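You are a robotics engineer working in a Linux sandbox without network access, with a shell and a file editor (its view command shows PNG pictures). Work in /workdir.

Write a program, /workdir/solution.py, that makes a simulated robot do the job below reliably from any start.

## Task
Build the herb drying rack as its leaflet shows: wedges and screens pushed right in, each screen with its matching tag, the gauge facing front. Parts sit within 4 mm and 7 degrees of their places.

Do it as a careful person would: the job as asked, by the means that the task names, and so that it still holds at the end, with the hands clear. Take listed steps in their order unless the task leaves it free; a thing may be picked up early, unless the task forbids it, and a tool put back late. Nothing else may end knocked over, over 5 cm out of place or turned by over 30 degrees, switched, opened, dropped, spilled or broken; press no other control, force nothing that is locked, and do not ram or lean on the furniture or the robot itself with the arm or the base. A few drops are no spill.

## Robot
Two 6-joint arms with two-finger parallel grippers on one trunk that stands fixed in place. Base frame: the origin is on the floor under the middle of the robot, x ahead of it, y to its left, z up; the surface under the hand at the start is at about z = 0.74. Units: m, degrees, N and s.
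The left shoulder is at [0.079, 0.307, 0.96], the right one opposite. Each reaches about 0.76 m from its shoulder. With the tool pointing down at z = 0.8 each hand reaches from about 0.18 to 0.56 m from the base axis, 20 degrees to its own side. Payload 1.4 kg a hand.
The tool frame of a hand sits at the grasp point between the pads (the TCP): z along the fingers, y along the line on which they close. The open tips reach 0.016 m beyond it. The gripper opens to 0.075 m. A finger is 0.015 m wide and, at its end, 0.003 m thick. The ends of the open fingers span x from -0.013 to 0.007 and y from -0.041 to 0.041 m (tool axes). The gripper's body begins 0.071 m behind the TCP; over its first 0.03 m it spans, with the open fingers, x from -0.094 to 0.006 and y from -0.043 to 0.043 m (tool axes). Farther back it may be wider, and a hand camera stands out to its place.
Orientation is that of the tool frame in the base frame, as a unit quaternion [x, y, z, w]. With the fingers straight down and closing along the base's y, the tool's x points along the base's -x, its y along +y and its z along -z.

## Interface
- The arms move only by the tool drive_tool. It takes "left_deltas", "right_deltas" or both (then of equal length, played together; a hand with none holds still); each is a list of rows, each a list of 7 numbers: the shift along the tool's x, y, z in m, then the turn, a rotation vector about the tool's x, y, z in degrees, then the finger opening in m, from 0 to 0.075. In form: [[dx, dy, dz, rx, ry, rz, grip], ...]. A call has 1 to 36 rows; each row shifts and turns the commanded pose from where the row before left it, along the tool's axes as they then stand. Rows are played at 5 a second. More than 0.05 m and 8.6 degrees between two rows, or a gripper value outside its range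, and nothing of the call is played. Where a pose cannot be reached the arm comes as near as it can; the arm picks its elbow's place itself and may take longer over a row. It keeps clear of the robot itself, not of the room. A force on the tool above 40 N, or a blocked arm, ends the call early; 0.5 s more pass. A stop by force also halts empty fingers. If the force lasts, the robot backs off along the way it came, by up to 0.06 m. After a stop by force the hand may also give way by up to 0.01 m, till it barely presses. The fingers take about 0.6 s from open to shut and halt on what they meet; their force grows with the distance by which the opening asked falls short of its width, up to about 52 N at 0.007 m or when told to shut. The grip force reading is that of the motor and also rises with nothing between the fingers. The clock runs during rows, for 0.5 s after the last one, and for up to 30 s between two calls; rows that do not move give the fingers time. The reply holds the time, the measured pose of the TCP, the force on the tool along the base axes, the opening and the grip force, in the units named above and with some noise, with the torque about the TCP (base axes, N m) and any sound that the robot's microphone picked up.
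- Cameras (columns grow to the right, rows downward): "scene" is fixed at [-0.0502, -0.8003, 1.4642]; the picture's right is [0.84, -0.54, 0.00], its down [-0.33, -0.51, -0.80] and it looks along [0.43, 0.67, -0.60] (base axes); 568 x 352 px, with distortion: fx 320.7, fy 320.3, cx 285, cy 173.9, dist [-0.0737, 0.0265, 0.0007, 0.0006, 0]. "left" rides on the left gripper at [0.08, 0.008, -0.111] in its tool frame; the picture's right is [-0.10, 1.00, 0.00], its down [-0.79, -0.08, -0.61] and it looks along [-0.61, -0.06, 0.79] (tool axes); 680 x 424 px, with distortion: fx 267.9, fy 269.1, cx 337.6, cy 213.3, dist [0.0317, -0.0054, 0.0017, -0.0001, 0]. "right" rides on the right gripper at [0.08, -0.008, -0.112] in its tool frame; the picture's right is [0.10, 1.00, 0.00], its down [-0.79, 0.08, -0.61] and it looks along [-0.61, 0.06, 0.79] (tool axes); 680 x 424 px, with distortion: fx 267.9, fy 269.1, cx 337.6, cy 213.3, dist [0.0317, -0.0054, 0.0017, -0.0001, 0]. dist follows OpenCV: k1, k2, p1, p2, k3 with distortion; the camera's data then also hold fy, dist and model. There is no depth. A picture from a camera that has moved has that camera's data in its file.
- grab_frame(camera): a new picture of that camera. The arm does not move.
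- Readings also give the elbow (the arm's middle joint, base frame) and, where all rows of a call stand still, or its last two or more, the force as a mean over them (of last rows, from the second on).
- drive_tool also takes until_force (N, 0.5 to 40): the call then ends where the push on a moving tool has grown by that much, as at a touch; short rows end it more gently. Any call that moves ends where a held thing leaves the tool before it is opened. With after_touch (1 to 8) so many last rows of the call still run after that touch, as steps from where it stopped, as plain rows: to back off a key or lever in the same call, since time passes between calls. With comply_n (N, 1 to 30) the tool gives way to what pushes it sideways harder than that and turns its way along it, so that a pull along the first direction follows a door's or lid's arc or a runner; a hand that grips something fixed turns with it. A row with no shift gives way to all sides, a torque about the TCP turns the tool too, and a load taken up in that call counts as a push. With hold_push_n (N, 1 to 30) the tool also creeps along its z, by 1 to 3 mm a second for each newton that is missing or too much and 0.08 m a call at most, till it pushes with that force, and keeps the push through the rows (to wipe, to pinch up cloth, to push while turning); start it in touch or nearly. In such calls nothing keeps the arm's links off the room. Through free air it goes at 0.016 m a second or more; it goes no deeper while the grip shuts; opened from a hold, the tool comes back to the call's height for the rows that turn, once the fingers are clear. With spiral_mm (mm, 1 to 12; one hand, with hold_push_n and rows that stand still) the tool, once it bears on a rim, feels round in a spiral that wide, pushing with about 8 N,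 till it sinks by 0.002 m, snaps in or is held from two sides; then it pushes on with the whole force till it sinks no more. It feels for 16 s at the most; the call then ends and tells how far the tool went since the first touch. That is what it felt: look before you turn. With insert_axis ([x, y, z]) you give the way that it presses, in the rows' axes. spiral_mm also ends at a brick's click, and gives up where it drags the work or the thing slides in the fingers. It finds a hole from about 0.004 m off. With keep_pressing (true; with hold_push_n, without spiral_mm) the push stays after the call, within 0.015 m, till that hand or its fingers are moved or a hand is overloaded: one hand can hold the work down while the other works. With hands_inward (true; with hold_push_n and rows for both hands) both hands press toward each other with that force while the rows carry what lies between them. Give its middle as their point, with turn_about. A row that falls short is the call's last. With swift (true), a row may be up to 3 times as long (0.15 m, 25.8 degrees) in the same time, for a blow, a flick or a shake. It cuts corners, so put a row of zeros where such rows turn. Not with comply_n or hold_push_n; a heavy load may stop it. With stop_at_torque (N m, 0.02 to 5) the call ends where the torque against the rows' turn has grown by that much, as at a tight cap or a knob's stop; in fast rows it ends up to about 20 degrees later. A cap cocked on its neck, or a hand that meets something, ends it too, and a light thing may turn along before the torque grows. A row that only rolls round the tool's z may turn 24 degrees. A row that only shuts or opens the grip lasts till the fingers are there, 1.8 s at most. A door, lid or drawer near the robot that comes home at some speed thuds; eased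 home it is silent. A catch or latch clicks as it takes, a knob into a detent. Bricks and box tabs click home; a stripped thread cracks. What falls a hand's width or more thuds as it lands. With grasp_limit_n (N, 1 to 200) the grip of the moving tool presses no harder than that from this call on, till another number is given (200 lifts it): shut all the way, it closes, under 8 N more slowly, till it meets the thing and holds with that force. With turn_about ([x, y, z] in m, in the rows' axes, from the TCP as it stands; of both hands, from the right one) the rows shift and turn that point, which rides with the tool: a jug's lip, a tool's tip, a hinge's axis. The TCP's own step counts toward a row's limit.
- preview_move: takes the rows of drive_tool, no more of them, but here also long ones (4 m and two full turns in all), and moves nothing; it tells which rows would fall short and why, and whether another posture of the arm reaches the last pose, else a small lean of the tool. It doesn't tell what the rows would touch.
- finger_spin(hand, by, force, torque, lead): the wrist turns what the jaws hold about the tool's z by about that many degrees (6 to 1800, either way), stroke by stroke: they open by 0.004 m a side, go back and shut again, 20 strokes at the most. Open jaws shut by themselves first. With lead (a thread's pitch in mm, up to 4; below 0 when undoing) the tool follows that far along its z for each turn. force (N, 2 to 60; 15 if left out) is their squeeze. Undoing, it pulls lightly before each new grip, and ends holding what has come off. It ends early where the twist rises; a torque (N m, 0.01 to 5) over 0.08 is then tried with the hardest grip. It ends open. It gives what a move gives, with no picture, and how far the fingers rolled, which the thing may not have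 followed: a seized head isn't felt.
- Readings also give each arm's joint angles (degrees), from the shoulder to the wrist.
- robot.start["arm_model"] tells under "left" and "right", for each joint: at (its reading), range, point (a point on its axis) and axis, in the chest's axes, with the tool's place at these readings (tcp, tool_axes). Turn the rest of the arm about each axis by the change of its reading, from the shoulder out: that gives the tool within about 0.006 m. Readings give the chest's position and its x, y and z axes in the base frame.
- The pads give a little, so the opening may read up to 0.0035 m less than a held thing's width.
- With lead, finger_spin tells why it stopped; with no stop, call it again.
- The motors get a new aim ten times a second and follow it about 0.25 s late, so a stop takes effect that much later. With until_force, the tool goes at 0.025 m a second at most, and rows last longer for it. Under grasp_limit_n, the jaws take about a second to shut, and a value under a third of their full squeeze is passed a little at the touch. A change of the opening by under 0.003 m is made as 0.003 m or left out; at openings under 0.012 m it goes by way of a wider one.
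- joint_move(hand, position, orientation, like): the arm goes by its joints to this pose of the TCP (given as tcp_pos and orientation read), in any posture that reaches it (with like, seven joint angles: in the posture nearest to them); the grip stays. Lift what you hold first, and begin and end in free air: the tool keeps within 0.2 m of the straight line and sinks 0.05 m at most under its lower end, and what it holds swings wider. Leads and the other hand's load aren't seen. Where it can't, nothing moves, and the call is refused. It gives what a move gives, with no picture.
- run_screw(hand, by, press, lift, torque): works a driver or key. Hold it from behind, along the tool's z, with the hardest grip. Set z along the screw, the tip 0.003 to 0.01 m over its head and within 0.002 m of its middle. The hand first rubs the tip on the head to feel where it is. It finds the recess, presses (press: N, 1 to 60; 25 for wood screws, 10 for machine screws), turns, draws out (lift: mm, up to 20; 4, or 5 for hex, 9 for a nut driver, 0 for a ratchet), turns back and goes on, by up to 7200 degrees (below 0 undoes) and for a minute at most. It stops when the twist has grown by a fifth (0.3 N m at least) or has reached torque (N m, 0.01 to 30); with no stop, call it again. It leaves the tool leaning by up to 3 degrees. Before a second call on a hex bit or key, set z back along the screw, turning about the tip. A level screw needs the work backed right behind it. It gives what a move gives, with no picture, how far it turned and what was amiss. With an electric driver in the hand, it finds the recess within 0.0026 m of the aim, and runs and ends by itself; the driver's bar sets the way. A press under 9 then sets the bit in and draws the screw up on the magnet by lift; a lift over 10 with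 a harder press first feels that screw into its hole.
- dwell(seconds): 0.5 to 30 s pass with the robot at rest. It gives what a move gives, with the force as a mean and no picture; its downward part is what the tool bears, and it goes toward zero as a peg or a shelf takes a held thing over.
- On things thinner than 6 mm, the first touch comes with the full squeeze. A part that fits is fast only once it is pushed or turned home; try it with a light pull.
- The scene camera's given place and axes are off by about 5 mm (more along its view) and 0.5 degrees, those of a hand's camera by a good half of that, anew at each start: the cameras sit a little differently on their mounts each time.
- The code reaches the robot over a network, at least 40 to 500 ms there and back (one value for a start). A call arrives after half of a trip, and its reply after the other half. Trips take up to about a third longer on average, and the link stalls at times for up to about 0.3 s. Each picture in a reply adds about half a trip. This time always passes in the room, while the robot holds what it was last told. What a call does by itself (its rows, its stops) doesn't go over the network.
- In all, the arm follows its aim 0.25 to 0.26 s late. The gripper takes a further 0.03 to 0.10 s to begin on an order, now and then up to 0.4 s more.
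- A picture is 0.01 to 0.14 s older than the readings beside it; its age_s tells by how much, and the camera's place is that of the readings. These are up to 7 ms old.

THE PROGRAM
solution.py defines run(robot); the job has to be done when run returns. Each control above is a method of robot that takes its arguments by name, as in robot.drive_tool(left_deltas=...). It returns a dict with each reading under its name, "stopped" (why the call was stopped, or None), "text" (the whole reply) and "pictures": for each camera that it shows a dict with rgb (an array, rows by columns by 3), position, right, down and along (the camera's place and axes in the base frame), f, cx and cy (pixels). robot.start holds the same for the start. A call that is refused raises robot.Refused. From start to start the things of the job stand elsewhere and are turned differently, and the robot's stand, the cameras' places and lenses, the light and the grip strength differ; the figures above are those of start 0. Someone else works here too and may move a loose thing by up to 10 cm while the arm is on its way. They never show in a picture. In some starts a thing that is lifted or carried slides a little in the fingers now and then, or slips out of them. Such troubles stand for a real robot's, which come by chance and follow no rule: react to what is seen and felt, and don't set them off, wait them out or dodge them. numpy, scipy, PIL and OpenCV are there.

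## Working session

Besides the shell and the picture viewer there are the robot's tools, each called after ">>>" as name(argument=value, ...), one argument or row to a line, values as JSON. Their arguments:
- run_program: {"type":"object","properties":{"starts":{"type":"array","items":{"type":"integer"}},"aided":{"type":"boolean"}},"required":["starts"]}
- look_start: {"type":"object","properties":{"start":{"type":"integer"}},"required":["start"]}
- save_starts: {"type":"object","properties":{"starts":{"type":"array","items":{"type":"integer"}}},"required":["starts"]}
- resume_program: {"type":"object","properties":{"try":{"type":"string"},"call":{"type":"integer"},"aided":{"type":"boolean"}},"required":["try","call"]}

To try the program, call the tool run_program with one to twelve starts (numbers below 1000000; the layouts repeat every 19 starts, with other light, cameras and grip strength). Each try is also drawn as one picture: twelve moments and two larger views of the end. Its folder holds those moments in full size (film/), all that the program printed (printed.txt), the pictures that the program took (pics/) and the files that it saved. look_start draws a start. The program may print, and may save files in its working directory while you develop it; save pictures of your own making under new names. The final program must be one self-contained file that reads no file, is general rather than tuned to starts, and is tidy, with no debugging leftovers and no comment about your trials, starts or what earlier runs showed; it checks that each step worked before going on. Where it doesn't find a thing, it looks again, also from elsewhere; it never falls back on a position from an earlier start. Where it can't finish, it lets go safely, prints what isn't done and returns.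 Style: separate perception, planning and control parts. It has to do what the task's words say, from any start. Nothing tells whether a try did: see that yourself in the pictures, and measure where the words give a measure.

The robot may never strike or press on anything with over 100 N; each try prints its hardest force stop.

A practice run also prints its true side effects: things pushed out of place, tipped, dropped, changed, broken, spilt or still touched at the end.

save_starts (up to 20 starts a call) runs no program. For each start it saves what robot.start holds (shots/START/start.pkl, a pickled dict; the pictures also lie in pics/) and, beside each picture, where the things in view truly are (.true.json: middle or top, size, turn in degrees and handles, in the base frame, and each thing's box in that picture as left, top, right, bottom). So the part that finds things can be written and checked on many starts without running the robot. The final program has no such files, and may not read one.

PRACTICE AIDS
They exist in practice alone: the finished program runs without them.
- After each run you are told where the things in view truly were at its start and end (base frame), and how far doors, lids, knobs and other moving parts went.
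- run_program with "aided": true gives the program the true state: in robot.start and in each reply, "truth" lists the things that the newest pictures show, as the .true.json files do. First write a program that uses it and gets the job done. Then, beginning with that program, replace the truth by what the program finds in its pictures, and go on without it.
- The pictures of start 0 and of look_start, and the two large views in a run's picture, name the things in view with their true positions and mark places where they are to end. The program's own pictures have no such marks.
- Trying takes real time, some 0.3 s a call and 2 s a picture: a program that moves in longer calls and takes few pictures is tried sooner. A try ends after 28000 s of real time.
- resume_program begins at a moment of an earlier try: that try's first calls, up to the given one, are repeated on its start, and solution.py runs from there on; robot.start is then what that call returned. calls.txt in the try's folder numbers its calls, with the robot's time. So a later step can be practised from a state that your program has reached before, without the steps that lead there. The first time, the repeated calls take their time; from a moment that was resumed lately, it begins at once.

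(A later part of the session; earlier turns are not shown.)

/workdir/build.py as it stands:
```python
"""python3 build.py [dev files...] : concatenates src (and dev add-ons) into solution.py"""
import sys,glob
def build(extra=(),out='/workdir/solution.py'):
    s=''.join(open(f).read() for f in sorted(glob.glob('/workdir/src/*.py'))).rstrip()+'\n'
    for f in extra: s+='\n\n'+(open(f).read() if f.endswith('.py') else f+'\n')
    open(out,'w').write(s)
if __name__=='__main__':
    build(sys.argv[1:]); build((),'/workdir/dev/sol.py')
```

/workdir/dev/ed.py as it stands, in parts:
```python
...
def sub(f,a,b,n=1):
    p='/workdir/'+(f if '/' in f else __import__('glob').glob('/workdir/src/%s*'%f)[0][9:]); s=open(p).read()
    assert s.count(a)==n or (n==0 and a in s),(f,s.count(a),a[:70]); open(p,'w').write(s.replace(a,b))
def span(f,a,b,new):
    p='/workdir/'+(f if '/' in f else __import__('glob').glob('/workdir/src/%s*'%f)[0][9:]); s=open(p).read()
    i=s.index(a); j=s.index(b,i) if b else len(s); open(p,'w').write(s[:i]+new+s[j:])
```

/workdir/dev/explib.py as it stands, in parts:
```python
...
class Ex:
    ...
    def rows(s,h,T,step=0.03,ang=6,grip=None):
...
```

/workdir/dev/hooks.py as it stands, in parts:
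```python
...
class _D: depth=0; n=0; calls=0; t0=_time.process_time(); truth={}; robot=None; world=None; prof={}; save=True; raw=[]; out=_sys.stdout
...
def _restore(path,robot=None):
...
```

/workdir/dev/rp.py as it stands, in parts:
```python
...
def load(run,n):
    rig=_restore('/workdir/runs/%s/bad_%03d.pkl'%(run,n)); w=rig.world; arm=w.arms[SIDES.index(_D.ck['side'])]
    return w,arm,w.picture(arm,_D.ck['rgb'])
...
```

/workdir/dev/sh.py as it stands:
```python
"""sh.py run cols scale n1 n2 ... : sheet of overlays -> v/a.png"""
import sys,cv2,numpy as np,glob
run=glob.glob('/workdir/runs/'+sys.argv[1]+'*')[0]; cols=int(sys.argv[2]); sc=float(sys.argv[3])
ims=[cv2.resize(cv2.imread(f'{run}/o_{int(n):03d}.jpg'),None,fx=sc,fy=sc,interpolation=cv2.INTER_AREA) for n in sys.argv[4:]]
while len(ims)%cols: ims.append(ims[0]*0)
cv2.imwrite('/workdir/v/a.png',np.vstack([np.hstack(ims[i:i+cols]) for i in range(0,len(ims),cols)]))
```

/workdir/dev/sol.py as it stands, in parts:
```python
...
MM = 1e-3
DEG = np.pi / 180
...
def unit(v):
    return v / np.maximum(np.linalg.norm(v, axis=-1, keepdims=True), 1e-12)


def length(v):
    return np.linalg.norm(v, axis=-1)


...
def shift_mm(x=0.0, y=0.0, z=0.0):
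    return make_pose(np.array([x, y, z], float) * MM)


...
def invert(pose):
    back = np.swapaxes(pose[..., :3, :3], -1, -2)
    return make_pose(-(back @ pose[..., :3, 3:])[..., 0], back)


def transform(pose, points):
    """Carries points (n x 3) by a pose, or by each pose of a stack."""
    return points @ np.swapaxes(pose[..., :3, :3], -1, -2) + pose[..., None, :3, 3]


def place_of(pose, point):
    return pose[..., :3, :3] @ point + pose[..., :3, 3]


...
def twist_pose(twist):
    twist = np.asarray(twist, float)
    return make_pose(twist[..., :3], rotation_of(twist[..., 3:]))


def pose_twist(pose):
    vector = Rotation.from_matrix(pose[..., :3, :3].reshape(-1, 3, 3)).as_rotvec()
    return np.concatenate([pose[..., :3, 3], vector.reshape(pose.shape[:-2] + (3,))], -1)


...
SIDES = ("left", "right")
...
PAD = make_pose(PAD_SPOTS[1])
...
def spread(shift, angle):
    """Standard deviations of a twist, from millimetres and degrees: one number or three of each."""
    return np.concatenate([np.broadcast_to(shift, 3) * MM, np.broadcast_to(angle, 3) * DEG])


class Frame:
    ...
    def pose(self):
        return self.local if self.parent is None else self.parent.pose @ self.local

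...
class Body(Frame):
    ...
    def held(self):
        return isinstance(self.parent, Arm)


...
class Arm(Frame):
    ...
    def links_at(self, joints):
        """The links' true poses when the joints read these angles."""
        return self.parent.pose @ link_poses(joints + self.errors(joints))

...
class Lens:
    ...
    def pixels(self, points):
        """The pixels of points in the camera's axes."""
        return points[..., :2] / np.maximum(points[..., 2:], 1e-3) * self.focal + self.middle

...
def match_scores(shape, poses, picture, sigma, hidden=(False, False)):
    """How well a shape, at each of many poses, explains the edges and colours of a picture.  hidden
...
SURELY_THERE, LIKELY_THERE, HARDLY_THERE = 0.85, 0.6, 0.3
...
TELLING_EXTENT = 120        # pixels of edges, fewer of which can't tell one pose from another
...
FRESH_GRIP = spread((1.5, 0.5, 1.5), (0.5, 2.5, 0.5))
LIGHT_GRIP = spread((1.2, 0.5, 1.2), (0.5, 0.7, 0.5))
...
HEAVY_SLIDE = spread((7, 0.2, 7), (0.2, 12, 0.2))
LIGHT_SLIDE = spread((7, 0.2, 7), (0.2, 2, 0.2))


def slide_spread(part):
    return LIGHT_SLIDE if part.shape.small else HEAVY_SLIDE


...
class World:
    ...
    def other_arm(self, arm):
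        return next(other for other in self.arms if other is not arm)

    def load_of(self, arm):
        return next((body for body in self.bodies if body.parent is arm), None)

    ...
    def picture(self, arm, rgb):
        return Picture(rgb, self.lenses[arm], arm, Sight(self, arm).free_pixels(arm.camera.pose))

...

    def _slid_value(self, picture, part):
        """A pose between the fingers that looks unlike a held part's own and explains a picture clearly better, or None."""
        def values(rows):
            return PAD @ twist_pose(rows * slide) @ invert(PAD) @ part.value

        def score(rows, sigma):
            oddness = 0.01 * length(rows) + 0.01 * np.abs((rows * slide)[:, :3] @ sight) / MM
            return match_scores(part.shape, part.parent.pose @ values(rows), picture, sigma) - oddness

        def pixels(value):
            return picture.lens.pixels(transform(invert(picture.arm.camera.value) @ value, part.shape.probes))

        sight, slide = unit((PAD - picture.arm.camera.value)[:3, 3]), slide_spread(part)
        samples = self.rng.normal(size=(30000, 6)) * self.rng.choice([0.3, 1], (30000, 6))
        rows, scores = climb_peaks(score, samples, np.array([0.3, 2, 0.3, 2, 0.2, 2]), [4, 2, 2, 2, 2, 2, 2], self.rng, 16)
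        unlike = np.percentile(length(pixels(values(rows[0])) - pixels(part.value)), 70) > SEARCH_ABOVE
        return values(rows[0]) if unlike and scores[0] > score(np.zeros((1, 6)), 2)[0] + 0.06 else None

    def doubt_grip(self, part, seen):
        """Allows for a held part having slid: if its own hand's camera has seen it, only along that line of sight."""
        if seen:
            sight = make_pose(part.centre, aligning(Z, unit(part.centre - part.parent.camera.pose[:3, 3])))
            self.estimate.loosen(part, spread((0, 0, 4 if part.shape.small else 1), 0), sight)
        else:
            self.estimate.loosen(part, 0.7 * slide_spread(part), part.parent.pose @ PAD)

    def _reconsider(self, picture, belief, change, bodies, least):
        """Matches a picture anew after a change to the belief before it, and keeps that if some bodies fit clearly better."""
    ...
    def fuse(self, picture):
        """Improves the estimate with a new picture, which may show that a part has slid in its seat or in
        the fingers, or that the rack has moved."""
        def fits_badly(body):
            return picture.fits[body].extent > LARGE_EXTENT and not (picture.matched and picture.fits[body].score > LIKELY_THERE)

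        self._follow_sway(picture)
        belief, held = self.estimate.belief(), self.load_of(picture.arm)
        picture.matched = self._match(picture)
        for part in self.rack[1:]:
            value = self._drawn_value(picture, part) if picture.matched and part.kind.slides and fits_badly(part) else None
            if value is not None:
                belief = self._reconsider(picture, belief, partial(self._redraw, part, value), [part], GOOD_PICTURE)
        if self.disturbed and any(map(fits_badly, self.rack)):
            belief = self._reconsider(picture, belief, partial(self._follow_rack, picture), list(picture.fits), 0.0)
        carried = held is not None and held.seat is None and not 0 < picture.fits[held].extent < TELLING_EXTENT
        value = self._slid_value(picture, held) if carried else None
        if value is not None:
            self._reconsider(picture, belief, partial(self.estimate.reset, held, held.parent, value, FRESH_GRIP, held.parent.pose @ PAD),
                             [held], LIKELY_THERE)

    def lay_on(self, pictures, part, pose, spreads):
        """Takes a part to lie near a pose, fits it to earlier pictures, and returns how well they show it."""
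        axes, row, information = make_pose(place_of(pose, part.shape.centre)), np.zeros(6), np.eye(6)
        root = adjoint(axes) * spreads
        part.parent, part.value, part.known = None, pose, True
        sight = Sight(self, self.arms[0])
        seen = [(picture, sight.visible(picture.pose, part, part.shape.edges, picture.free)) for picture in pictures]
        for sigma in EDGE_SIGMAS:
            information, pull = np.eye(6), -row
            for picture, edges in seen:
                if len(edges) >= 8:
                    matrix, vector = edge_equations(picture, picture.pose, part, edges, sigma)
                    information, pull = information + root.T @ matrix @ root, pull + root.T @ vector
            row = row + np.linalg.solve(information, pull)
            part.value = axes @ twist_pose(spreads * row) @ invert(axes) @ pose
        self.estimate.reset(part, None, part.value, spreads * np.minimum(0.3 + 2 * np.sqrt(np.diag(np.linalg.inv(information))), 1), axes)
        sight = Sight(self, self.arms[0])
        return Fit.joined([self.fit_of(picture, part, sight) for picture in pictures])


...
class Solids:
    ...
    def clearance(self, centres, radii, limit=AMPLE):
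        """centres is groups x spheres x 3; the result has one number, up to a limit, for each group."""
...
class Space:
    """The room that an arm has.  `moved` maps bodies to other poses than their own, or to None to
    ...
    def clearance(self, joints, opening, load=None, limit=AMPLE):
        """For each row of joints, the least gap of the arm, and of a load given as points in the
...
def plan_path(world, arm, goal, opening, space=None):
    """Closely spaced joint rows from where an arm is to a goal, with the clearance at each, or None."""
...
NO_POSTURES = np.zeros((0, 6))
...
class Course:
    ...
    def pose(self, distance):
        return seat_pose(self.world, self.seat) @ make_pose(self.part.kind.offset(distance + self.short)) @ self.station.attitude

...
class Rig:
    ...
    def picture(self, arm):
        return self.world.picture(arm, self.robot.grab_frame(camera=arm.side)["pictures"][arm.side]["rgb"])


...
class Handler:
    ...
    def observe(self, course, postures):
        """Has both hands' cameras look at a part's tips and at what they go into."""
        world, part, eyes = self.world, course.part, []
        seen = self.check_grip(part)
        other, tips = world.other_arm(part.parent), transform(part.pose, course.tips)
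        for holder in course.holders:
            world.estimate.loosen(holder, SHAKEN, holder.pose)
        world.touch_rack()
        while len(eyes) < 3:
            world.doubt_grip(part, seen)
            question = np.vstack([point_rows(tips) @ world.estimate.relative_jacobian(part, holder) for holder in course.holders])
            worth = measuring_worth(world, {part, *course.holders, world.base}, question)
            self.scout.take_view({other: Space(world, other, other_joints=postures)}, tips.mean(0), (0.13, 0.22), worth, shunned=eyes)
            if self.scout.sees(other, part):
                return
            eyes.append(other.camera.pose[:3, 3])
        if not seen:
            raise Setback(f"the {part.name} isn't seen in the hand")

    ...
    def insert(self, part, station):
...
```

View /workdir/v/a.png

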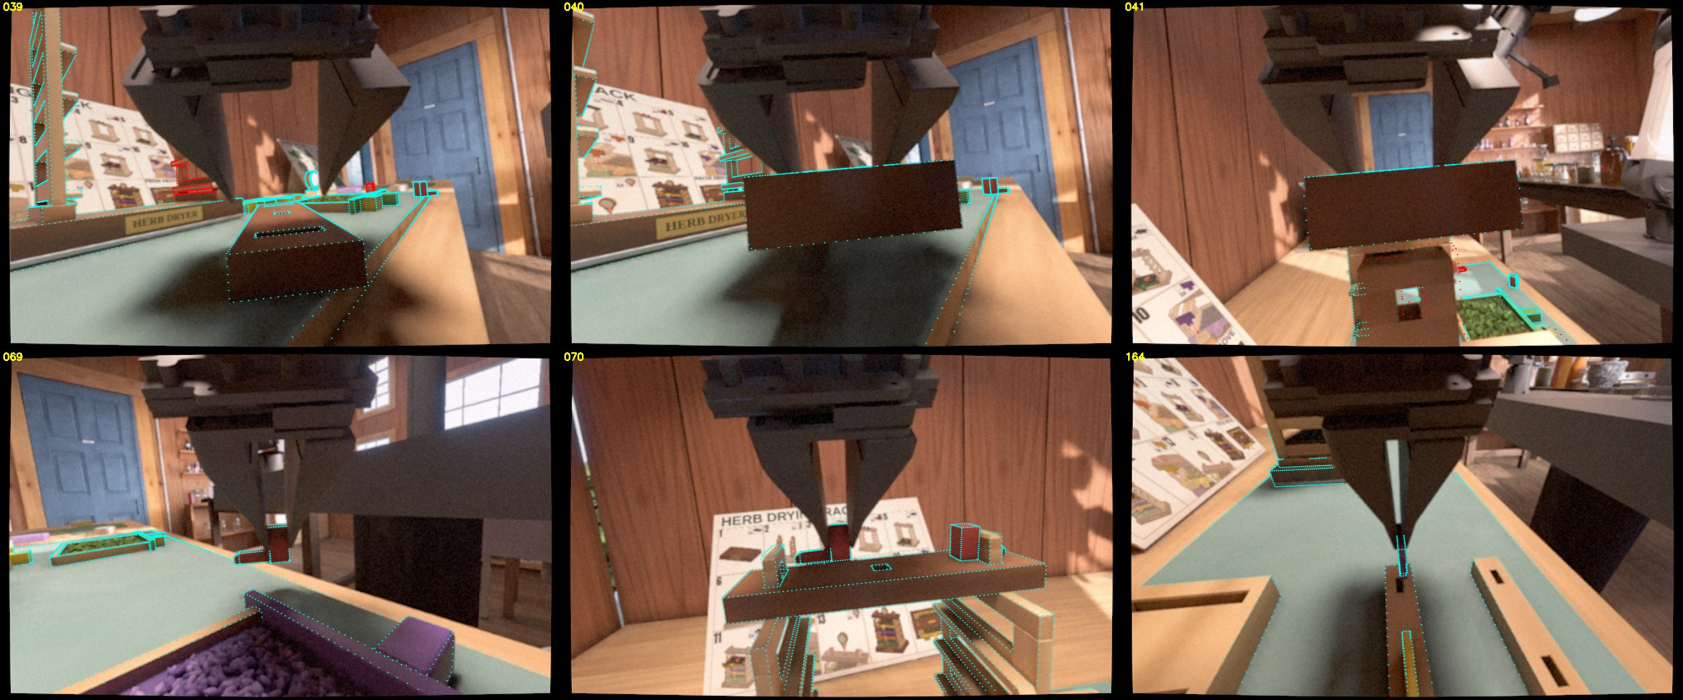

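```bash
cd /workdir/dev; export OMP_NUM_THREADS=1 OPENBLAS_NUM_THREADS=1; cat > e1.py <<'E'
from ed import *
sub('44','''LIGHT_SLIDE = spread((7, 0.2, 7), (0.2, 2, 0.2))
''','''LIGHT_SLIDE = spread((7, 0.2, 7), (0.2, 0.4, 0.2))
EDGE_ON = 3 * MM            # a face whose plane is this near to a camera matches any single line
''')
span('44','''    def _slid_value(self, picture, part):''','''        def pixels(value):''','''    def _slid_value(self, picture, part, slide):
        """A pose between the fingers that looks unlike a held part's own and explains a picture clearly better, or None."""
        def values(rows):
            return PAD @ twist_pose(rows * slide) @ invert(PAD) @ part.value

        def score(rows, sigma):
            heights = np.abs(place_of(invert(values(rows)), eye) - part.shape.bounds[0, :3]) - part.shape.bounds[0, 3:]
            edge_on = np.exp(-(heights / EDGE_ON) ** 2).sum(1) * (not part.shape.small)
            oddness = 0.01 * length(rows) + 0.01 * np.abs((rows * slide)[:, :3] @ unit(PAD[:3, 3] - eye)) / MM + 0.5 * edge_on
            return match_scores(part.shape, part.parent.pose @ values(rows), picture, sigma) - oddness * rows.any(1)

''')
sub('44','''        sight, slide = unit((PAD - picture.arm.camera.value)[:3, 3]), slide_spread(part)
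''','''        eye = picture.arm.camera.value[:3, 3]
''')
E
cat ed.py; grep -n "def block" -A12 ../src/20_shapes.py; grep -n "self.bounds\|self.small" ../src/20_shapes.py; cat rp.py
```

```text
"""tiny edit helper: from ed import sub"""
def sub(f,a,b,n=1):
    p='/workdir/'+(f if '/' in f else __import__('glob').glob('/workdir/src/%s*'%f)[0][9:]); s=open(p).read()
    assert s.count(a)==n or (n==0 and a in s),(f,s.count(a),a[:70]); open(p,'w').write(s.replace(a,b))
def span(f,a,b,new):
    p='/workdir/'+(f if '/' in f else __import__('glob').glob('/workdir/src/%s*'%f)[0][9:]); s=open(p).read()
    i=s.index(a); j=s.index(b,i) if b else len(s); open(p,'w').write(s[:i]+new+s[j:])
5:def block(x, y, z, paint=None):
6-    """A box.  Each of x, y and z is a span, or a width about zero."""
7-    spans = [sorted(s) if np.ndim(s) else (-s / 2, s / 2) for s in (x, y, z)]
8-    return np.array(spans, float).T.ravel() * MM, paint
9-
10-
11-def about(middle, width):
12-    return middle - width / 2, middle + width / 2
13-
14-
15-def hollowed(solid, *holes):
16-    """The boxes that remain of a box when holes are cut from it."""
17-    pieces = [solid[0]]
87:        self.bounds = np.concatenate([self.boxes[:, :3].min(0), self.boxes[:, 3:].max(0)])[None]
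88:        self.centre = (self.bounds[0, :3] + self.bounds[0, 3:]) / 2
89:        self.radius = length(self.bounds[0, 3:] - self.centre)
90:        self.small = self.radius < 50 * MM
"""replay a saved fuse: python3 rp.py RUN N [seeds]"""
import sys; exec(open('/workdir/dev/sol.py').read().split('def run(robot)')[0].split('# ---- dev hooks ----')[0]); exec(open('/workdir/dev/hooks.py').read())
def load(run,n):
    rig=_restore('/workdir/runs/%s/bad_%03d.pkl'%(run,n)); w=rig.world; arm=w.arms[SIDES.index(_D.ck['side'])]
    return w,arm,w.picture(arm,_D.ck['rgb'])
if __name__=='__main__':
    _os.chdir('/workdir/v'); _D.save=False
    for seed in range(int(sys.argv[3]) if len(sys.argv)>3 else 1):
        w,arm,pic=load(sys.argv[1],int(sys.argv[2])); w.rng=np.random.default_rng(seed); p=w.load_of(arm)
        if seed==0: _overlay(w,pic,'prior')
        v=p and p.value; w.fuse(pic)
        if p: print(pose_twist(invert(PAD)@p.value@invert(v)@PAD)/(MM,MM,MM,DEG,DEG,DEG))
        if seed==0: _overlay(w,pic,'post')
    cv2.imwrite('a.png',np.hstack([cv2.imread('o_prior.jpg'),cv2.imread('o_post.jpg')]))
```

```bash
cd /workdir/dev; export OMP_NUM_THREADS=1 OPENBLAS_NUM_THREADS=1; cat > e1.py <<'E'
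from ed import *
sub('44','''LIGHT_SLIDE = spread((7, 0.2, 7), (0.2, 2, 0.2))
''','''LIGHT_SLIDE = spread((7, 0.2, 7), (0.2, 0.4, 0.2))
EDGE_ON = 3 * MM            # a large face whose plane is this near to a camera matches any single line
''')
span('44','''    def _slid_value(self, picture, part):''','''        def pixels(value):''','''    def _slid_value(self, picture, part, slide):
        """A pose between the fingers that looks unlike a held part's own and explains a picture clearly better, or None."""
        def values(rows):
            return PAD @ twist_pose(rows * slide) @ invert(PAD) @ part.value

        def score(rows, sigma):
            heights = np.tile(place_of(invert(values(rows)), eye), 2) - part.shape.bounds
            edge_on = np.exp(-(heights / EDGE_ON) ** 2).sum(1) * (not part.shape.small)
            oddness = 0.01 * length(rows) + 0.01 * np.abs((rows * slide)[:, :3] @ unit(PAD[:3, 3] - eye)) / MM + 0.5 * edge_on
            return match_scores(part.shape, part.parent.pose @ values(rows), picture, sigma) - oddness

''')
sub('44','''        sight, slide = unit((PAD - picture.arm.camera.value)[:3, 3]), slide_spread(part)
''','''        eye = picture.arm.camera.value[:3, 3]
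''')
span('44','''        carried = held is not None and''','''    def lay_on''','''        if held is not None and held.seat is None and not 0 < picture.fits[held].extent < TELLING_EXTENT:
            turned = not held.shape.small and picture.fits[held].edges < LIKELY_THERE
            value = self._slid_value(picture, held, HEAVY_SLIDE if turned else LIGHT_SLIDE)
            if value is not None:
                regrip = partial(self.estimate.reset, held, held.parent, value, FRESH_GRIP if turned else LIGHT_GRIP, held.parent.pose @ PAD)
                self._reconsider(picture, belief, regrip, [held], LIKELY_THERE)

''')
sub('74','''            world.doubt_grip(part, seen)
''','''            world.doubt_grip(part, seen and (part.shape.small or not eyes))
''')
E
PYTHONPATH=. python3 e1.py; cd ..; python3 build.py; grep -l "_slid_value\|slide" dev/*.py; for d in runs/*; do n=$(ls $d | grep -c bad_); [ $n -gt 5 ] && echo -n "$d:$n "; done
```

```text
dev/e1.py
dev/e10.py
dev/e2.py
dev/sol.py
dev/t20.py
runs/024_start0:20 runs/025_start0:10 runs/026_start0:42 runs/027_start0:17 runs/028_start0:60 runs/035_start1:31 runs/035_start2:13 runs/035_start6:40 runs/037_start10:11 runs/037_start15:14 runs/037_start6:8 
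```

```bash
cd /workdir/dev; cat t20.py
```

```text
import sys
exec(open('/workdir/dev/rp.py').read().split("if __name__")[0])
_os.chdir('/workdir/v'); _D.save=False
w,arm,pic=load(sys.argv[1],int(sys.argv[2])); p=w.load_of(arm)
b=w.estimate.belief(); v=p.value
w._match(pic); print(pic.fits[p], pose_twist(invert(PAD)@p.value@invert(v)@PAD)/(MM,MM,MM,DEG,DEG,DEG))
_overlay(w,pic,'prior')
print(match_scores(p.shape,p.pose[None],pic,2))
val=w._slid_value(pic,p); print(match_scores(p.shape,(p.parent.pose@val)[None],pic,2))
w.estimate.restore(b); w.fuse(pic); _overlay(w,pic,'post')
uv=pic.lens.pixels(transform(invert(pic.pose),p.centre[None]))[0]; x,y=int(1020-uv[0]*1.5),int(636-uv[1]*1.5)
raw=cv2.resize(_D.ck['rgb'][::-1,::-1,::-1],None,fx=1.5,fy=1.5)
cv2.imwrite('a.png',np.hstack([cv2.resize(im[max(y-110,0):y+110,x-110:x+110],None,fx=2,fy=2) for im in (raw,cv2.imread('o_prior.jpg'),cv2.imread('o_post.jpg'))]))
```

```bash
cd /workdir/dev; export OMP_NUM_THREADS=1 OPENBLAS_NUM_THREADS=1; cat > t34.py <<'E'
import sys,glob,io
exec(open('/workdir/dev/rp.py').read().split("if __name__")[0])
_os.chdir('/workdir/v'); _D.save=False; _D.out=io.StringIO(); rng=np.random.default_rng(0)
U=np.array((MM,MM,MM,DEG,DEG,DEG))
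for f in sorted(sum([glob.glob('/workdir/runs/%s*/bad_*.pkl'%r) for r in sys.argv[1:]],[])):
    run,n=f.split('/')[-2],int(f[-7:-4])
    try: w,arm,pic=load(run,n)
    except Exception as e: continue
    p=w.load_of(arm)
    if p is None or p.seat is not None: continue
    v=p.value; w.fuse(pic); v1=p.value; d=lambda a,b:(pose_twist(invert(PAD)@a@invert(b)@PAD)/U)[[0,2,4]]
    s='%s %d %s w%d e%.2f x%d %s |'%(run,n,p.name[-6:],p.grip.width/MM if p.grip else 0,pic.fits[p].edges,pic.fits[p].extent,d(v1,v))
    for k in range(2):
        w,arm,pic=load(run,n); p=w.load_of(arm); a=rng.uniform(0,7); p.value=shift_mm(11*np.cos(a),0,11*np.sin(a))@v1; w.fuse(pic); e=d(p.value,v1); s+=' ok' if np.abs(e).max()<2.5 else ' %s e%.1f'%(e.round().astype(int),pic.fits[p].edges)
    print(s.replace('  ',' '),flush=True)
E
sed -i 's/if p.grip else 0/if p.grip is not None else 0/' t34.py; (python3 t34.py 024 025 026 027 > /tmp/o1 2>&1 &  python3 t34.py 028 035 037 > /tmp/o2 2>&1; wait); cat /tmp/o1 /tmp/o2 | cut -c1-120
```

```text
Still running in the background as job /tmp/bash_jobs.1000/314e854d28ed (pid 6835).
```

```bash
cd /workdir/dev; export OMP_NUM_THREADS=1 OPENBLAS_NUM_THREADS=1; cat > t35.py <<'E'
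import sys,pickle,glob
sys.path.insert(0,'/workdir/dev')
exec(open('/workdir/dev/sol.py').read()); exec(open('/workdir/dev/hooks.py').read())
for f in sorted(glob.glob('/workdir/runs/'+sys.argv[1])):
    rig=_restore(f); w=rig.world; side,goal=_D.ck['goal']; arm=w.arms[SIDES.index(side)]; p=w.load_of(arm)
    load=None if p is None else transform(p.value,p.shape.probes); ends=np.array([arm.joints,goal])
    t=_time.process_time(); r=plan_path(w,arm,goal,arm.opening); t=_time.process_time()-t
    r2=plan_path(w,arm,goal,arm.opening,Space(w,arm,None,NO_POSTURES)) if r is None else 1
    print(f[18:-4],side[0],p and p.name,'gaps',Space(w,arm).clearance(ends,arm.opening,load)/MM,'alone',Space(w,arm,None,NO_POSTURES).clearance(ends,arm.opening,load)/MM,(arm.pose[:3,3]/MM).astype(int),(arm.links_at(goal)[6,:3,3]/MM).astype(int),'other',(w.other_arm(arm).pose[:3,3]/MM).astype(int),r is not None,r2 is not None,'%.0fs'%t,flush=True)
E
python3 t35.py '037_start1[025]/ck_path*' | sed 's/  */ /g'
```

```text
start10/ck_path104_c185 l None gaps [10. 36.2] alone [10. 36.2] [ 72 92 244] [-23 -36 159] other [ 62 -27 252] False True 5s
start10/ck_path120_c244 r None gaps [10.2 23.9] alone [10.2 40. ] [ 107 -404 52] [-27 117 145] other [ 27 -19 259] False True 4s
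start10/ck_path124_c244 r None gaps [10.2 29.3] alone [10.2 40. ] [ 107 -404 52] [-36 83 154] other [ 27 -19 259] False True 4s
start10/ck_path148_c281 r wedge gaps [12.8 21.2] alone [12.8 26. ] [ 114 -397 53] [-66 -4 55] other [ 28 172 128] True True 2s
start10/ck_path240_c547 r None gaps [26.4 22.3] alone [26.4 35.4] [ 78 -148 125] [-70 77 157] other [ 5 41 142] True True 1s
start10/ck_path261_c564 r None gaps [27.4 40. ] alone [27.4 40. ] [-33 90 82] [ -61 -342 366] other [ 5 42 139] False True 4s
start10/ck_path74_c128 r top bar gaps [-0.3 40. ] alone [-0.3 40. ] [ 74 -10 268] [-95 51 163] other [-47 454 365] True True 3s
start12/ck_path205_c600 r None gaps [40. 29.1] alone [40. 40.] [ -1 -375 268] [-70 57 97] other [ 6 34 139] True True 5s
start12/ck_path219_c620 r None gaps [19.1 21.5] alone [19.1 21.5] [-57 66 101] [ 16 -117 154] other [ -4 36 201] False True 4s
start12/ck_path223_c620 r None gaps [19.1 19.7] alone [19.1 19.7] [-57 66 101] [ 39 -134 148] other [ -4 36 201] False True 4s
start12/ck_path227_c620 r None gaps [19.1 19.6] alone [19.1 19.6] [-57 66 101] [ 25 -118 144] other [ -4 36 201] False True 4s
start12/ck_path232_c620 r None gaps [19.1 40. ] alone [19.1 40. ] [-57 66 101] [ 41 -162 136] other [ -4 36 201] False True 4s
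start12/ck_path236_c620 r None gaps [19.1 40. ] alone [19.1 40. ] [-57 66 101] [ -22 -127 182] other [ -4 36 201] True True 3s
start12/ck_path241_c620 r None gaps [19.1 36.3] alone [19.1 36.3] [-57 66 101] [ 73 -140 150] other [ -4 36 201] False True 4s
start12/ck_path248_c623 r None gaps [19.2 40. ] alone [19.2 40. ] [-57 66 101] [ -15 -442 259] other [ -9 5 199] False True 4s
start12/ck_path252_c623 r None gaps [19.2 40. ] alone [19.2 40. ] [-57 66 101] [ -33 -470 239] other [ -9 5 199] False True 4s
start12/ck_path257_c623 r None gaps [19.2 40. ] alone [19.2 40. ] [-57 66 101] [ -49 -457 371] other [ -9 5 199] False True 4s
start12/ck_path261_c623 r None gaps [19.2 40. ] alone [19.2 40. ] [-57 66 101] [ -70 -466 228] other [ -9 5 199] False True 4s
start12/ck_path322_c707 r None gaps [40. 20.9] alone [40. 20.9] [ -30 -434 279] [-59 97 165] other [ 7 46 178] False True 5s
start15/ck_path142_c388 r None gaps [25.2 10.5] alone [25.2 10.5] [ 40 -125 63] [-115 299 51] other [-107 178 389] True True 3s
start15/ck_path205_c514 r None gaps [34.7 31.1] alone [40. 31.5] [-87 78 109] [ 67 -127 144] other [-24 -20 166] False True 3s
start15/ck_path210_c516 r None gaps [26. 40.] alone [26. 40.] [-54 90 130] [ -88 -448 276] other [-24 -20 166] False True 4s
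start15/ck_path215_c516 r None gaps [26. 40.] alone [26. 40.] [-54 90 130] [-107 -472 250] other [-24 -20 166] False True 4s
start15/ck_path219_c516 r None gaps [26. 40.] alone [26. 40.] [-54 90 130] [ -65 -480 327] other [-24 -20 166] False True 4s
start15/ck_path224_c516 r None gaps [26. 40.] alone [26. 40.] [-54 90 130] [ -63 -465 284] other [-24 -20 166] False True 4s
start15/ck_path232_c523 r None gaps [19.3 26.8] alone [40. 26.8] [-57 73 144] [-26 -53 76] other [ 8 33 198] False True 3s
start15/ck_path235_c523 r None gaps [19.3 30.5] alone [40. 40.] [-57 73 144] [-35 -42 162] other [ 8 33 198] False True 3s
start15/ck_path238_c523 r None gaps [19.3 29.5] alone [40. 29.5] [-57 73 144] [-26 -62 76] other [ 8 33 198] False True 3s
start15/ck_path242_c523 r None gaps [19.3 36. ] alone [40. 36.] [-57 73 144] [ 17 -126 121] other [ 8 33 198] False True 3s
start15/ck_path245_c523 r None gaps [19.3 21.4] alone [40. 21.4] [-57 73 144] [-24 -51 62] other [ 8 33 198] False True 3s
start15/ck_path248_c523 r None gaps [19.3 40. ] alone [40. 40.] [-57 73 144] [-49 -48 91] other [ 8 33 198] False True 3s
start15/ck_path252_c523 r None gaps [19.3 40. ] alone [40. 40.] [-57 73 144] [ 70 -174 135] other [ 8 33 198] False True 4s
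start15/ck_path256_c523 r None gaps [19.3 22.9] alone [40. 22.9] [-57 73 144] [ 71 -138 139] other [ 8 33 198] False True 4s
start15/ck_path259_c523 r None gaps [19.3 35.5] alone [40. 35.5] [-57 73 144] [-33 -77 60] other [ 8 33 198] False True 3s
start15/ck_path263_c524 r None gaps [19.2 37.1] alone [40. 37.1] [-57 73 144] [ -28 -105 74] other [ 8 33 198] True True 1s
start15/ck_path268_c526 r None gaps [25.2 23.6] alone [40. 23.6] [-57 73 144] [-26 -60 107] other [ -8 -35 200] False True 3s
start15/ck_path51_c95 r None gaps [40. 21.3] alone [40. 21.3] [ 106 -179 138] [-60 171 98] other [ 66 71 232] False True 4s
start15/ck_path540_c876 r None gaps [39.4 18.7] alone [39.4 18.7] [-164 244 112] [ -34 -191 146] other [ 12 83 243] False True 4s
start15/ck_path544_c876 r None gaps [39.4 40. ] alone [39.4 40. ] [-164 244 112] [-155 -201 198] other [ 12 83 243] False True 3s
```

```bash
cd /workdir; grep -a " c[6-9][0-9]  \| c1[0-3][0-9] " runs/037_start12/log.txt | cut -c7-200 | sed 's/trim \[[^]]*\] //; s/ f \[[^]]*\]//; s/  */ /g' | grep -av "LEAN\|->\|observe\|seek" | head -70; cat /tmp/o1 /tmp/o2 | wc -l
```

```text
c60 pic 24 right OK 0.82 sidf 0.84/0.8/2849
c63 settle err [ 0.5 -0.2 0.4] rem 25.4/18 side [ 0.4 -1.4 -0. 0.4 -1.3 -0. ]
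c66 settle err [ 1.6 0.9 -0.4] rem 20.2/18 side [-0.4 -0.5 0. -0.4 -0.6 -0.2]
c67 glide err [-1.8 -2.6 0.7] rem 15.8/18 side [-1.2 -0.3 0. -1.2 -0.5 -0.4]
c68 stir err [ 0. -0.3 0.3] rem 15.4/18 side [ 0.3 1. -0.1 0.3 1. -0. ]
c69 stir err [-0.1 -0.7 0.1] rem 15.1/18 side [-0.5 0.7 0. -0.5 0.4 -0.1]
c69 back_out 
c71 settle err [-0. -0.6 -2.2] rem 22.8/18 side [-0.2 0.1 -0.1 -0.2 -0.3 0. ]
c72 pic 25 left OK 0.94 sidf 0.94/-0.2/880
c74 pic 26 right OK 0.79 sidf 0.93/0.6/2012
c75 settle err [-0.2 -1.3 -2.7] rem 22.3/18 side [-1.3 0.2 -0. -1.3 -0.2 -0.3]
c84 settle err [ 0.4 -0. 2. ] rem 22.6/18 side [ 0.9 -0.8 -0.1 0.9 -0.9 0. ]
c85 glide err [-0.9 -0.4 0.9] rem 16.0/18 side [-0.7 -0.1 -0. -0.7 0.1 -0.3]
c86 stir err [-0.4 -0.2 0.4] rem 15.4/18 side [ 0.3 -0. -0.1 0.3 -0.3 0. ]
c87 stir err [-0.2 0.4 1.1] rem 16.1/18 side [-0.3 0.6 -0. -0.3 0.6 -0.1]
c87 back_out 
c88 settle err [ 0.6 0.5 -0.8] rem 24.2/18 side [-0.3 0.4 -0. -0.3 0.5 -0.1]
c89 pic 27 left OK 0.90 sidf 0.90/-0.2/889
c91 pic 28 right OK 0.70 sidf 0.82/0.7/2066
c92 settle err [ 0.9 -0.4 -0.8] rem 24.3/18 side [ 0. 1.5 0. 0. 1.8 -0.2]
c96 settle err [-1.5 -1.1 0.7] rem 21.2/18 side [-0.4 2. -0. -0.4 1.9 0. ]
c97 glide err [1.3 0.9 2.2] rem 17.2/18 side [-0.1 1.6 -0. -0.1 1.4 0. ]
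c98 stir err [-1.3 0.1 2.2] rem 17.3/18 side [-2.3 1.4 0. -2.4 1. -0.3]
c99 stir err [-1.6 0.6 2.2] rem 17.3/18 side [-1.9 2.2 0. -1.9 2. -0.2]
c99 back_out 
c100 settle err [-0.4 -0.4 2.1] rem 27.1/18 side [-1.2 1.1 -0.2 -1.2 0.6 0. ]
c100 !! Setback the side frame does not go in
c100 recover 
c101 plan side frame l8 c0.50 (64.6 -69.4 225.7|3.3 -70.1 -1.9) > (66.3 -71.8 199.7|2.3 -70.0 -0.5) short 0
c101 insert side frame
c101 park right
c103 travel err [ 0.5 -0.2 8.3] rem 33.6/18 side [ 1.6 -2.8 -0.4 1.6 -2.5 -0. ]
c104 pic 29 left OK 0.94 sidf 0.94/-0.3/903
c106 pic 30 right OK 0.76 sidf 0.86/0.6/2342
c106 in hand moved [ 0.1 0.1 -1.1 -0.2 0.2 -0. ]
c107 settle err [0.9 1.3 0.1] rem 25.2/18 side [-0. 1.2 -0. -0. 1.4 -0.1]
c115 settle err [ 0.3 0.2 -0.4] rem 20.1/18 side [-0.3 -0.2 0. -0.3 -0.2 -0.1]
c116 glide err [-0.2 1.4 0.4] rem 15.5/18 side [-1.2 1.3 -0. -1.2 0.8 -0.1]
c117 stir err [-1.7 1.1 1.9] rem 17.0/18 side [-1.7 1.7 -0. -1.7 1.3 -0.1]
c118 stir err [-1.1 0.4 2.5] rem 17.7/18 side [-2.6 1.2 -0. -2.6 0.4 -0.5]
c118 back_out 
c119 settle err [-0.9 0.3 2.6] rem 27.6/18 side [-3.4 1.7 -0. -3.4 0.6 -0.5]
c120 pic 31 left OK 0.83 sidf 0.83/-0.3/909
c122 pic 32 right OK 0.88 sidf 0.97/0.7/3896
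c123 settle err [-0.3 0.6 4. ] rem 29.1/18 side [-1.7 0.4 -0. -1.7 -0.1 -0.1]
c132 settle err [1.1 0.3 1.8] rem 22.5/18 side [ 0.4 0.5 -0.3 0.4 0.8 -0. ]
c133 glide err [ 0.6 -0.3 0.2] rem 15.3/18 side [-0. 0.3 -0.2 -0. 0.3 -0. ]
c134 stir err [ 0.2 -0. 0.1] rem 15.1/18 side [-1.3 0. -0. -1.3 0.2 -0.1]
c135 stir err [ 0.8 -0.2 -0. ] rem 15.0/18 side [-0.6 0. -0. -0.6 -0. -0. ]
c135 advance 
c136 glide err [ 0.3 0.5 14.1] rem 14.6/18 side [ 2.5 -0.1 -0.8 2.5 -0.1 0. ]
c137 stir err [ 0.4 -0.7 4.9] rem 14.7/18 side [ 1.5 -0.9 -0.4 1.5 -0.8 0. ]
c138 glide err [ 0.6 -1.3 13.2] rem 14.3/18 side [ 6.4 -0.2 -1.7 6.4 -0.1 0. ]
c139 stir err [1.1 0. 4.9] rem 14.6/18 side [ 2.3 -1. -0.7 2.3 -1. 0. ]
121
```

```bash
cd /workdir; grep -a " c1[4-9][0-9] \| c5[0-9] " runs/037_start12/log.txt | cut -c7-200 | sed 's/trim \[[^]]*\] //; s/  */ /g' | grep -av "LEAN\|->\|observe\|seek" | head -42; python3 dev/sh.py 037_start12 3 0.6 24 26 28 30 32 33
```

```text
c53 settle err [0.1 0.6 0.1] f [1.1, -0.6, -1.2] 
c54 width 7.6 force 55
c55 settle err [0.1 0.2 0.3] f [-0.7, 0.1, -2.7] 
c56 pic 22 left OK 0.93 sidf 0.90/0.4/882
c56 in hand moved [ 0.2 -1. -0.8 1.6 -0.4 0.8]
c56 insert side frame
c57 travel err [0.8 1.9 1.5] f [-0.7, 1.6, -1.4] 
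c58 pic 23 left OK 0.91 sidf 0.91/-0.2/879
c59 MEM 409
c140 glide err [ 0.8 0.2 13.4] f [3.4, -5.8, 5.3] rem 14.2/18 side [ 3.8 -1. -1.2 3.8 -1.2 0. ]
c141 stir err [ 1. -0.1 4.2] f [1.3, -0.3, 2.1] rem 13.9/18 side [ 3. -1. -0.9 3. -1.4 0. ]
c142 glide err [ 1.1 -1.2 12.5] f [-0.1, 2.7, 4.8] rem 13.1/18 side [ 4.1 -1.5 -1. 4.1 -1.7 0. ]
c143 stir err [ 1.9 -0.2 4.8] f [1.9, -1.1, 3.6] rem 13.3/18 side [ 3.6 -1.1 -0.7 3.6 -1.4 0. ]
c144 glide err [ 2.3 -0.6 12.1] f [1.9, -3.4, 6.0] rem 12.9/18 side [ 5.9 -1.4 -1.3 5.9 -1.8 0. ]
c145 stir err [ 2.7 -0.8 4.9] f [1.7, -2.8, 2.8] rem 13.3/18 side [ 5. -1.3 -0.9 5. -1.7 0. ]
c146 glide err [ 2. -0.7 12.2] f [-0.2, -1.8, 5.2] rem 12.7/18 side [ 4.7 -1.4 -0.9 4.7 -1.8 0. ]
c147 stir err [ 2.6 -0.9 2.8] f [0.5, -2.5, 1.7] rem 10.9/18 side [ 3.8 -1.6 -0.5 3.8 -1.9 0. ]
c148 glide err [ 2.1 -1.1 3.4] f [0.4, -0.5, 2.4] rem 3.6/18 side [ 3.3 -1.3 -0.4 3.3 -1.7 0. ]
c149 relax err [ 1.7 0.5 -1.5] f [-0.6, 3.4, -2.5] rem 2.1/18 side [ 4.6 -0.1 -0.3 4.6 -0.4 0. ]
c152 pic 33 left OK 0.60 sidf 0.60/-0.5/1005
c152 ERR side [1.8 0.4 2.9] tilt 1/0
c152 sits_right side frame
c154 pic 34 right OK 0.73 sidf 0.82/0.6/2935
c154 SEATED right frame off (-0.1 0.2 1.0|-0.3 0.2 -0.6) nominal (-0.1 0.2 1.0|-0.3 0.2 -0.6)
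c154 ==== STEP left frame
c154 plan side frame l8 c0.14 (81.0 392.6 199.6|-0.5 -50.2 0.4) > (66.3 72.0 203.2|0.1 -49.9 -0.1) short 0
c154 take side frame
c158 pic 35 left OK 0.99 sidf 0.99/0.0/1470
c159 settle err [-0.9 -0.3 -0.2] f [-3.8, 0.6, 0.0] 
c166 settle err [ 0.1 0.5 -0.4] f [0.1, -0.8, 0.5] 
c167 width 7.5 force 55
c169 settle err [ 0.5 -1.4 0. ] f [-3.3, 0.4, -3.6] 
c170 pic 36 left OK 0.76 sidf 0.76/0.4/1254
c170 in hand moved [ 0.3 0.5 -0.6 -1.1 0.2 -0.5]
c170 insert side frame
c171 travel err [0.9 0.5 3.1] f [0.9, -1.3, 0.4] 
c172 pic 37 left OK 0.66 sidf 0.67/0.1/1249
c174 pic 38 right OK 0.71 sidf 0.66/0.9/1364
c176 settle err [0. 0.4 1.3] f [0.6, 0.2, -0.4] rem 26.4/18 side [ 0.3 0.2 -0. 0.3 0. -0.1]
c177 settle err [-0.9 -0.2 0.5] f [3.6, -3.4, 0.8] rem 21.2/18 side [-0.1 -0.4 0. -0.1 -0.4 -0.3]
c178 glide err [-0.4 0.8 -0.6] f [-3.3, 4.8, -2.5] rem 14.5/18 side [-0.2 0.5 -0. -0.2 0.5 -0.2]
c178 advance 
```

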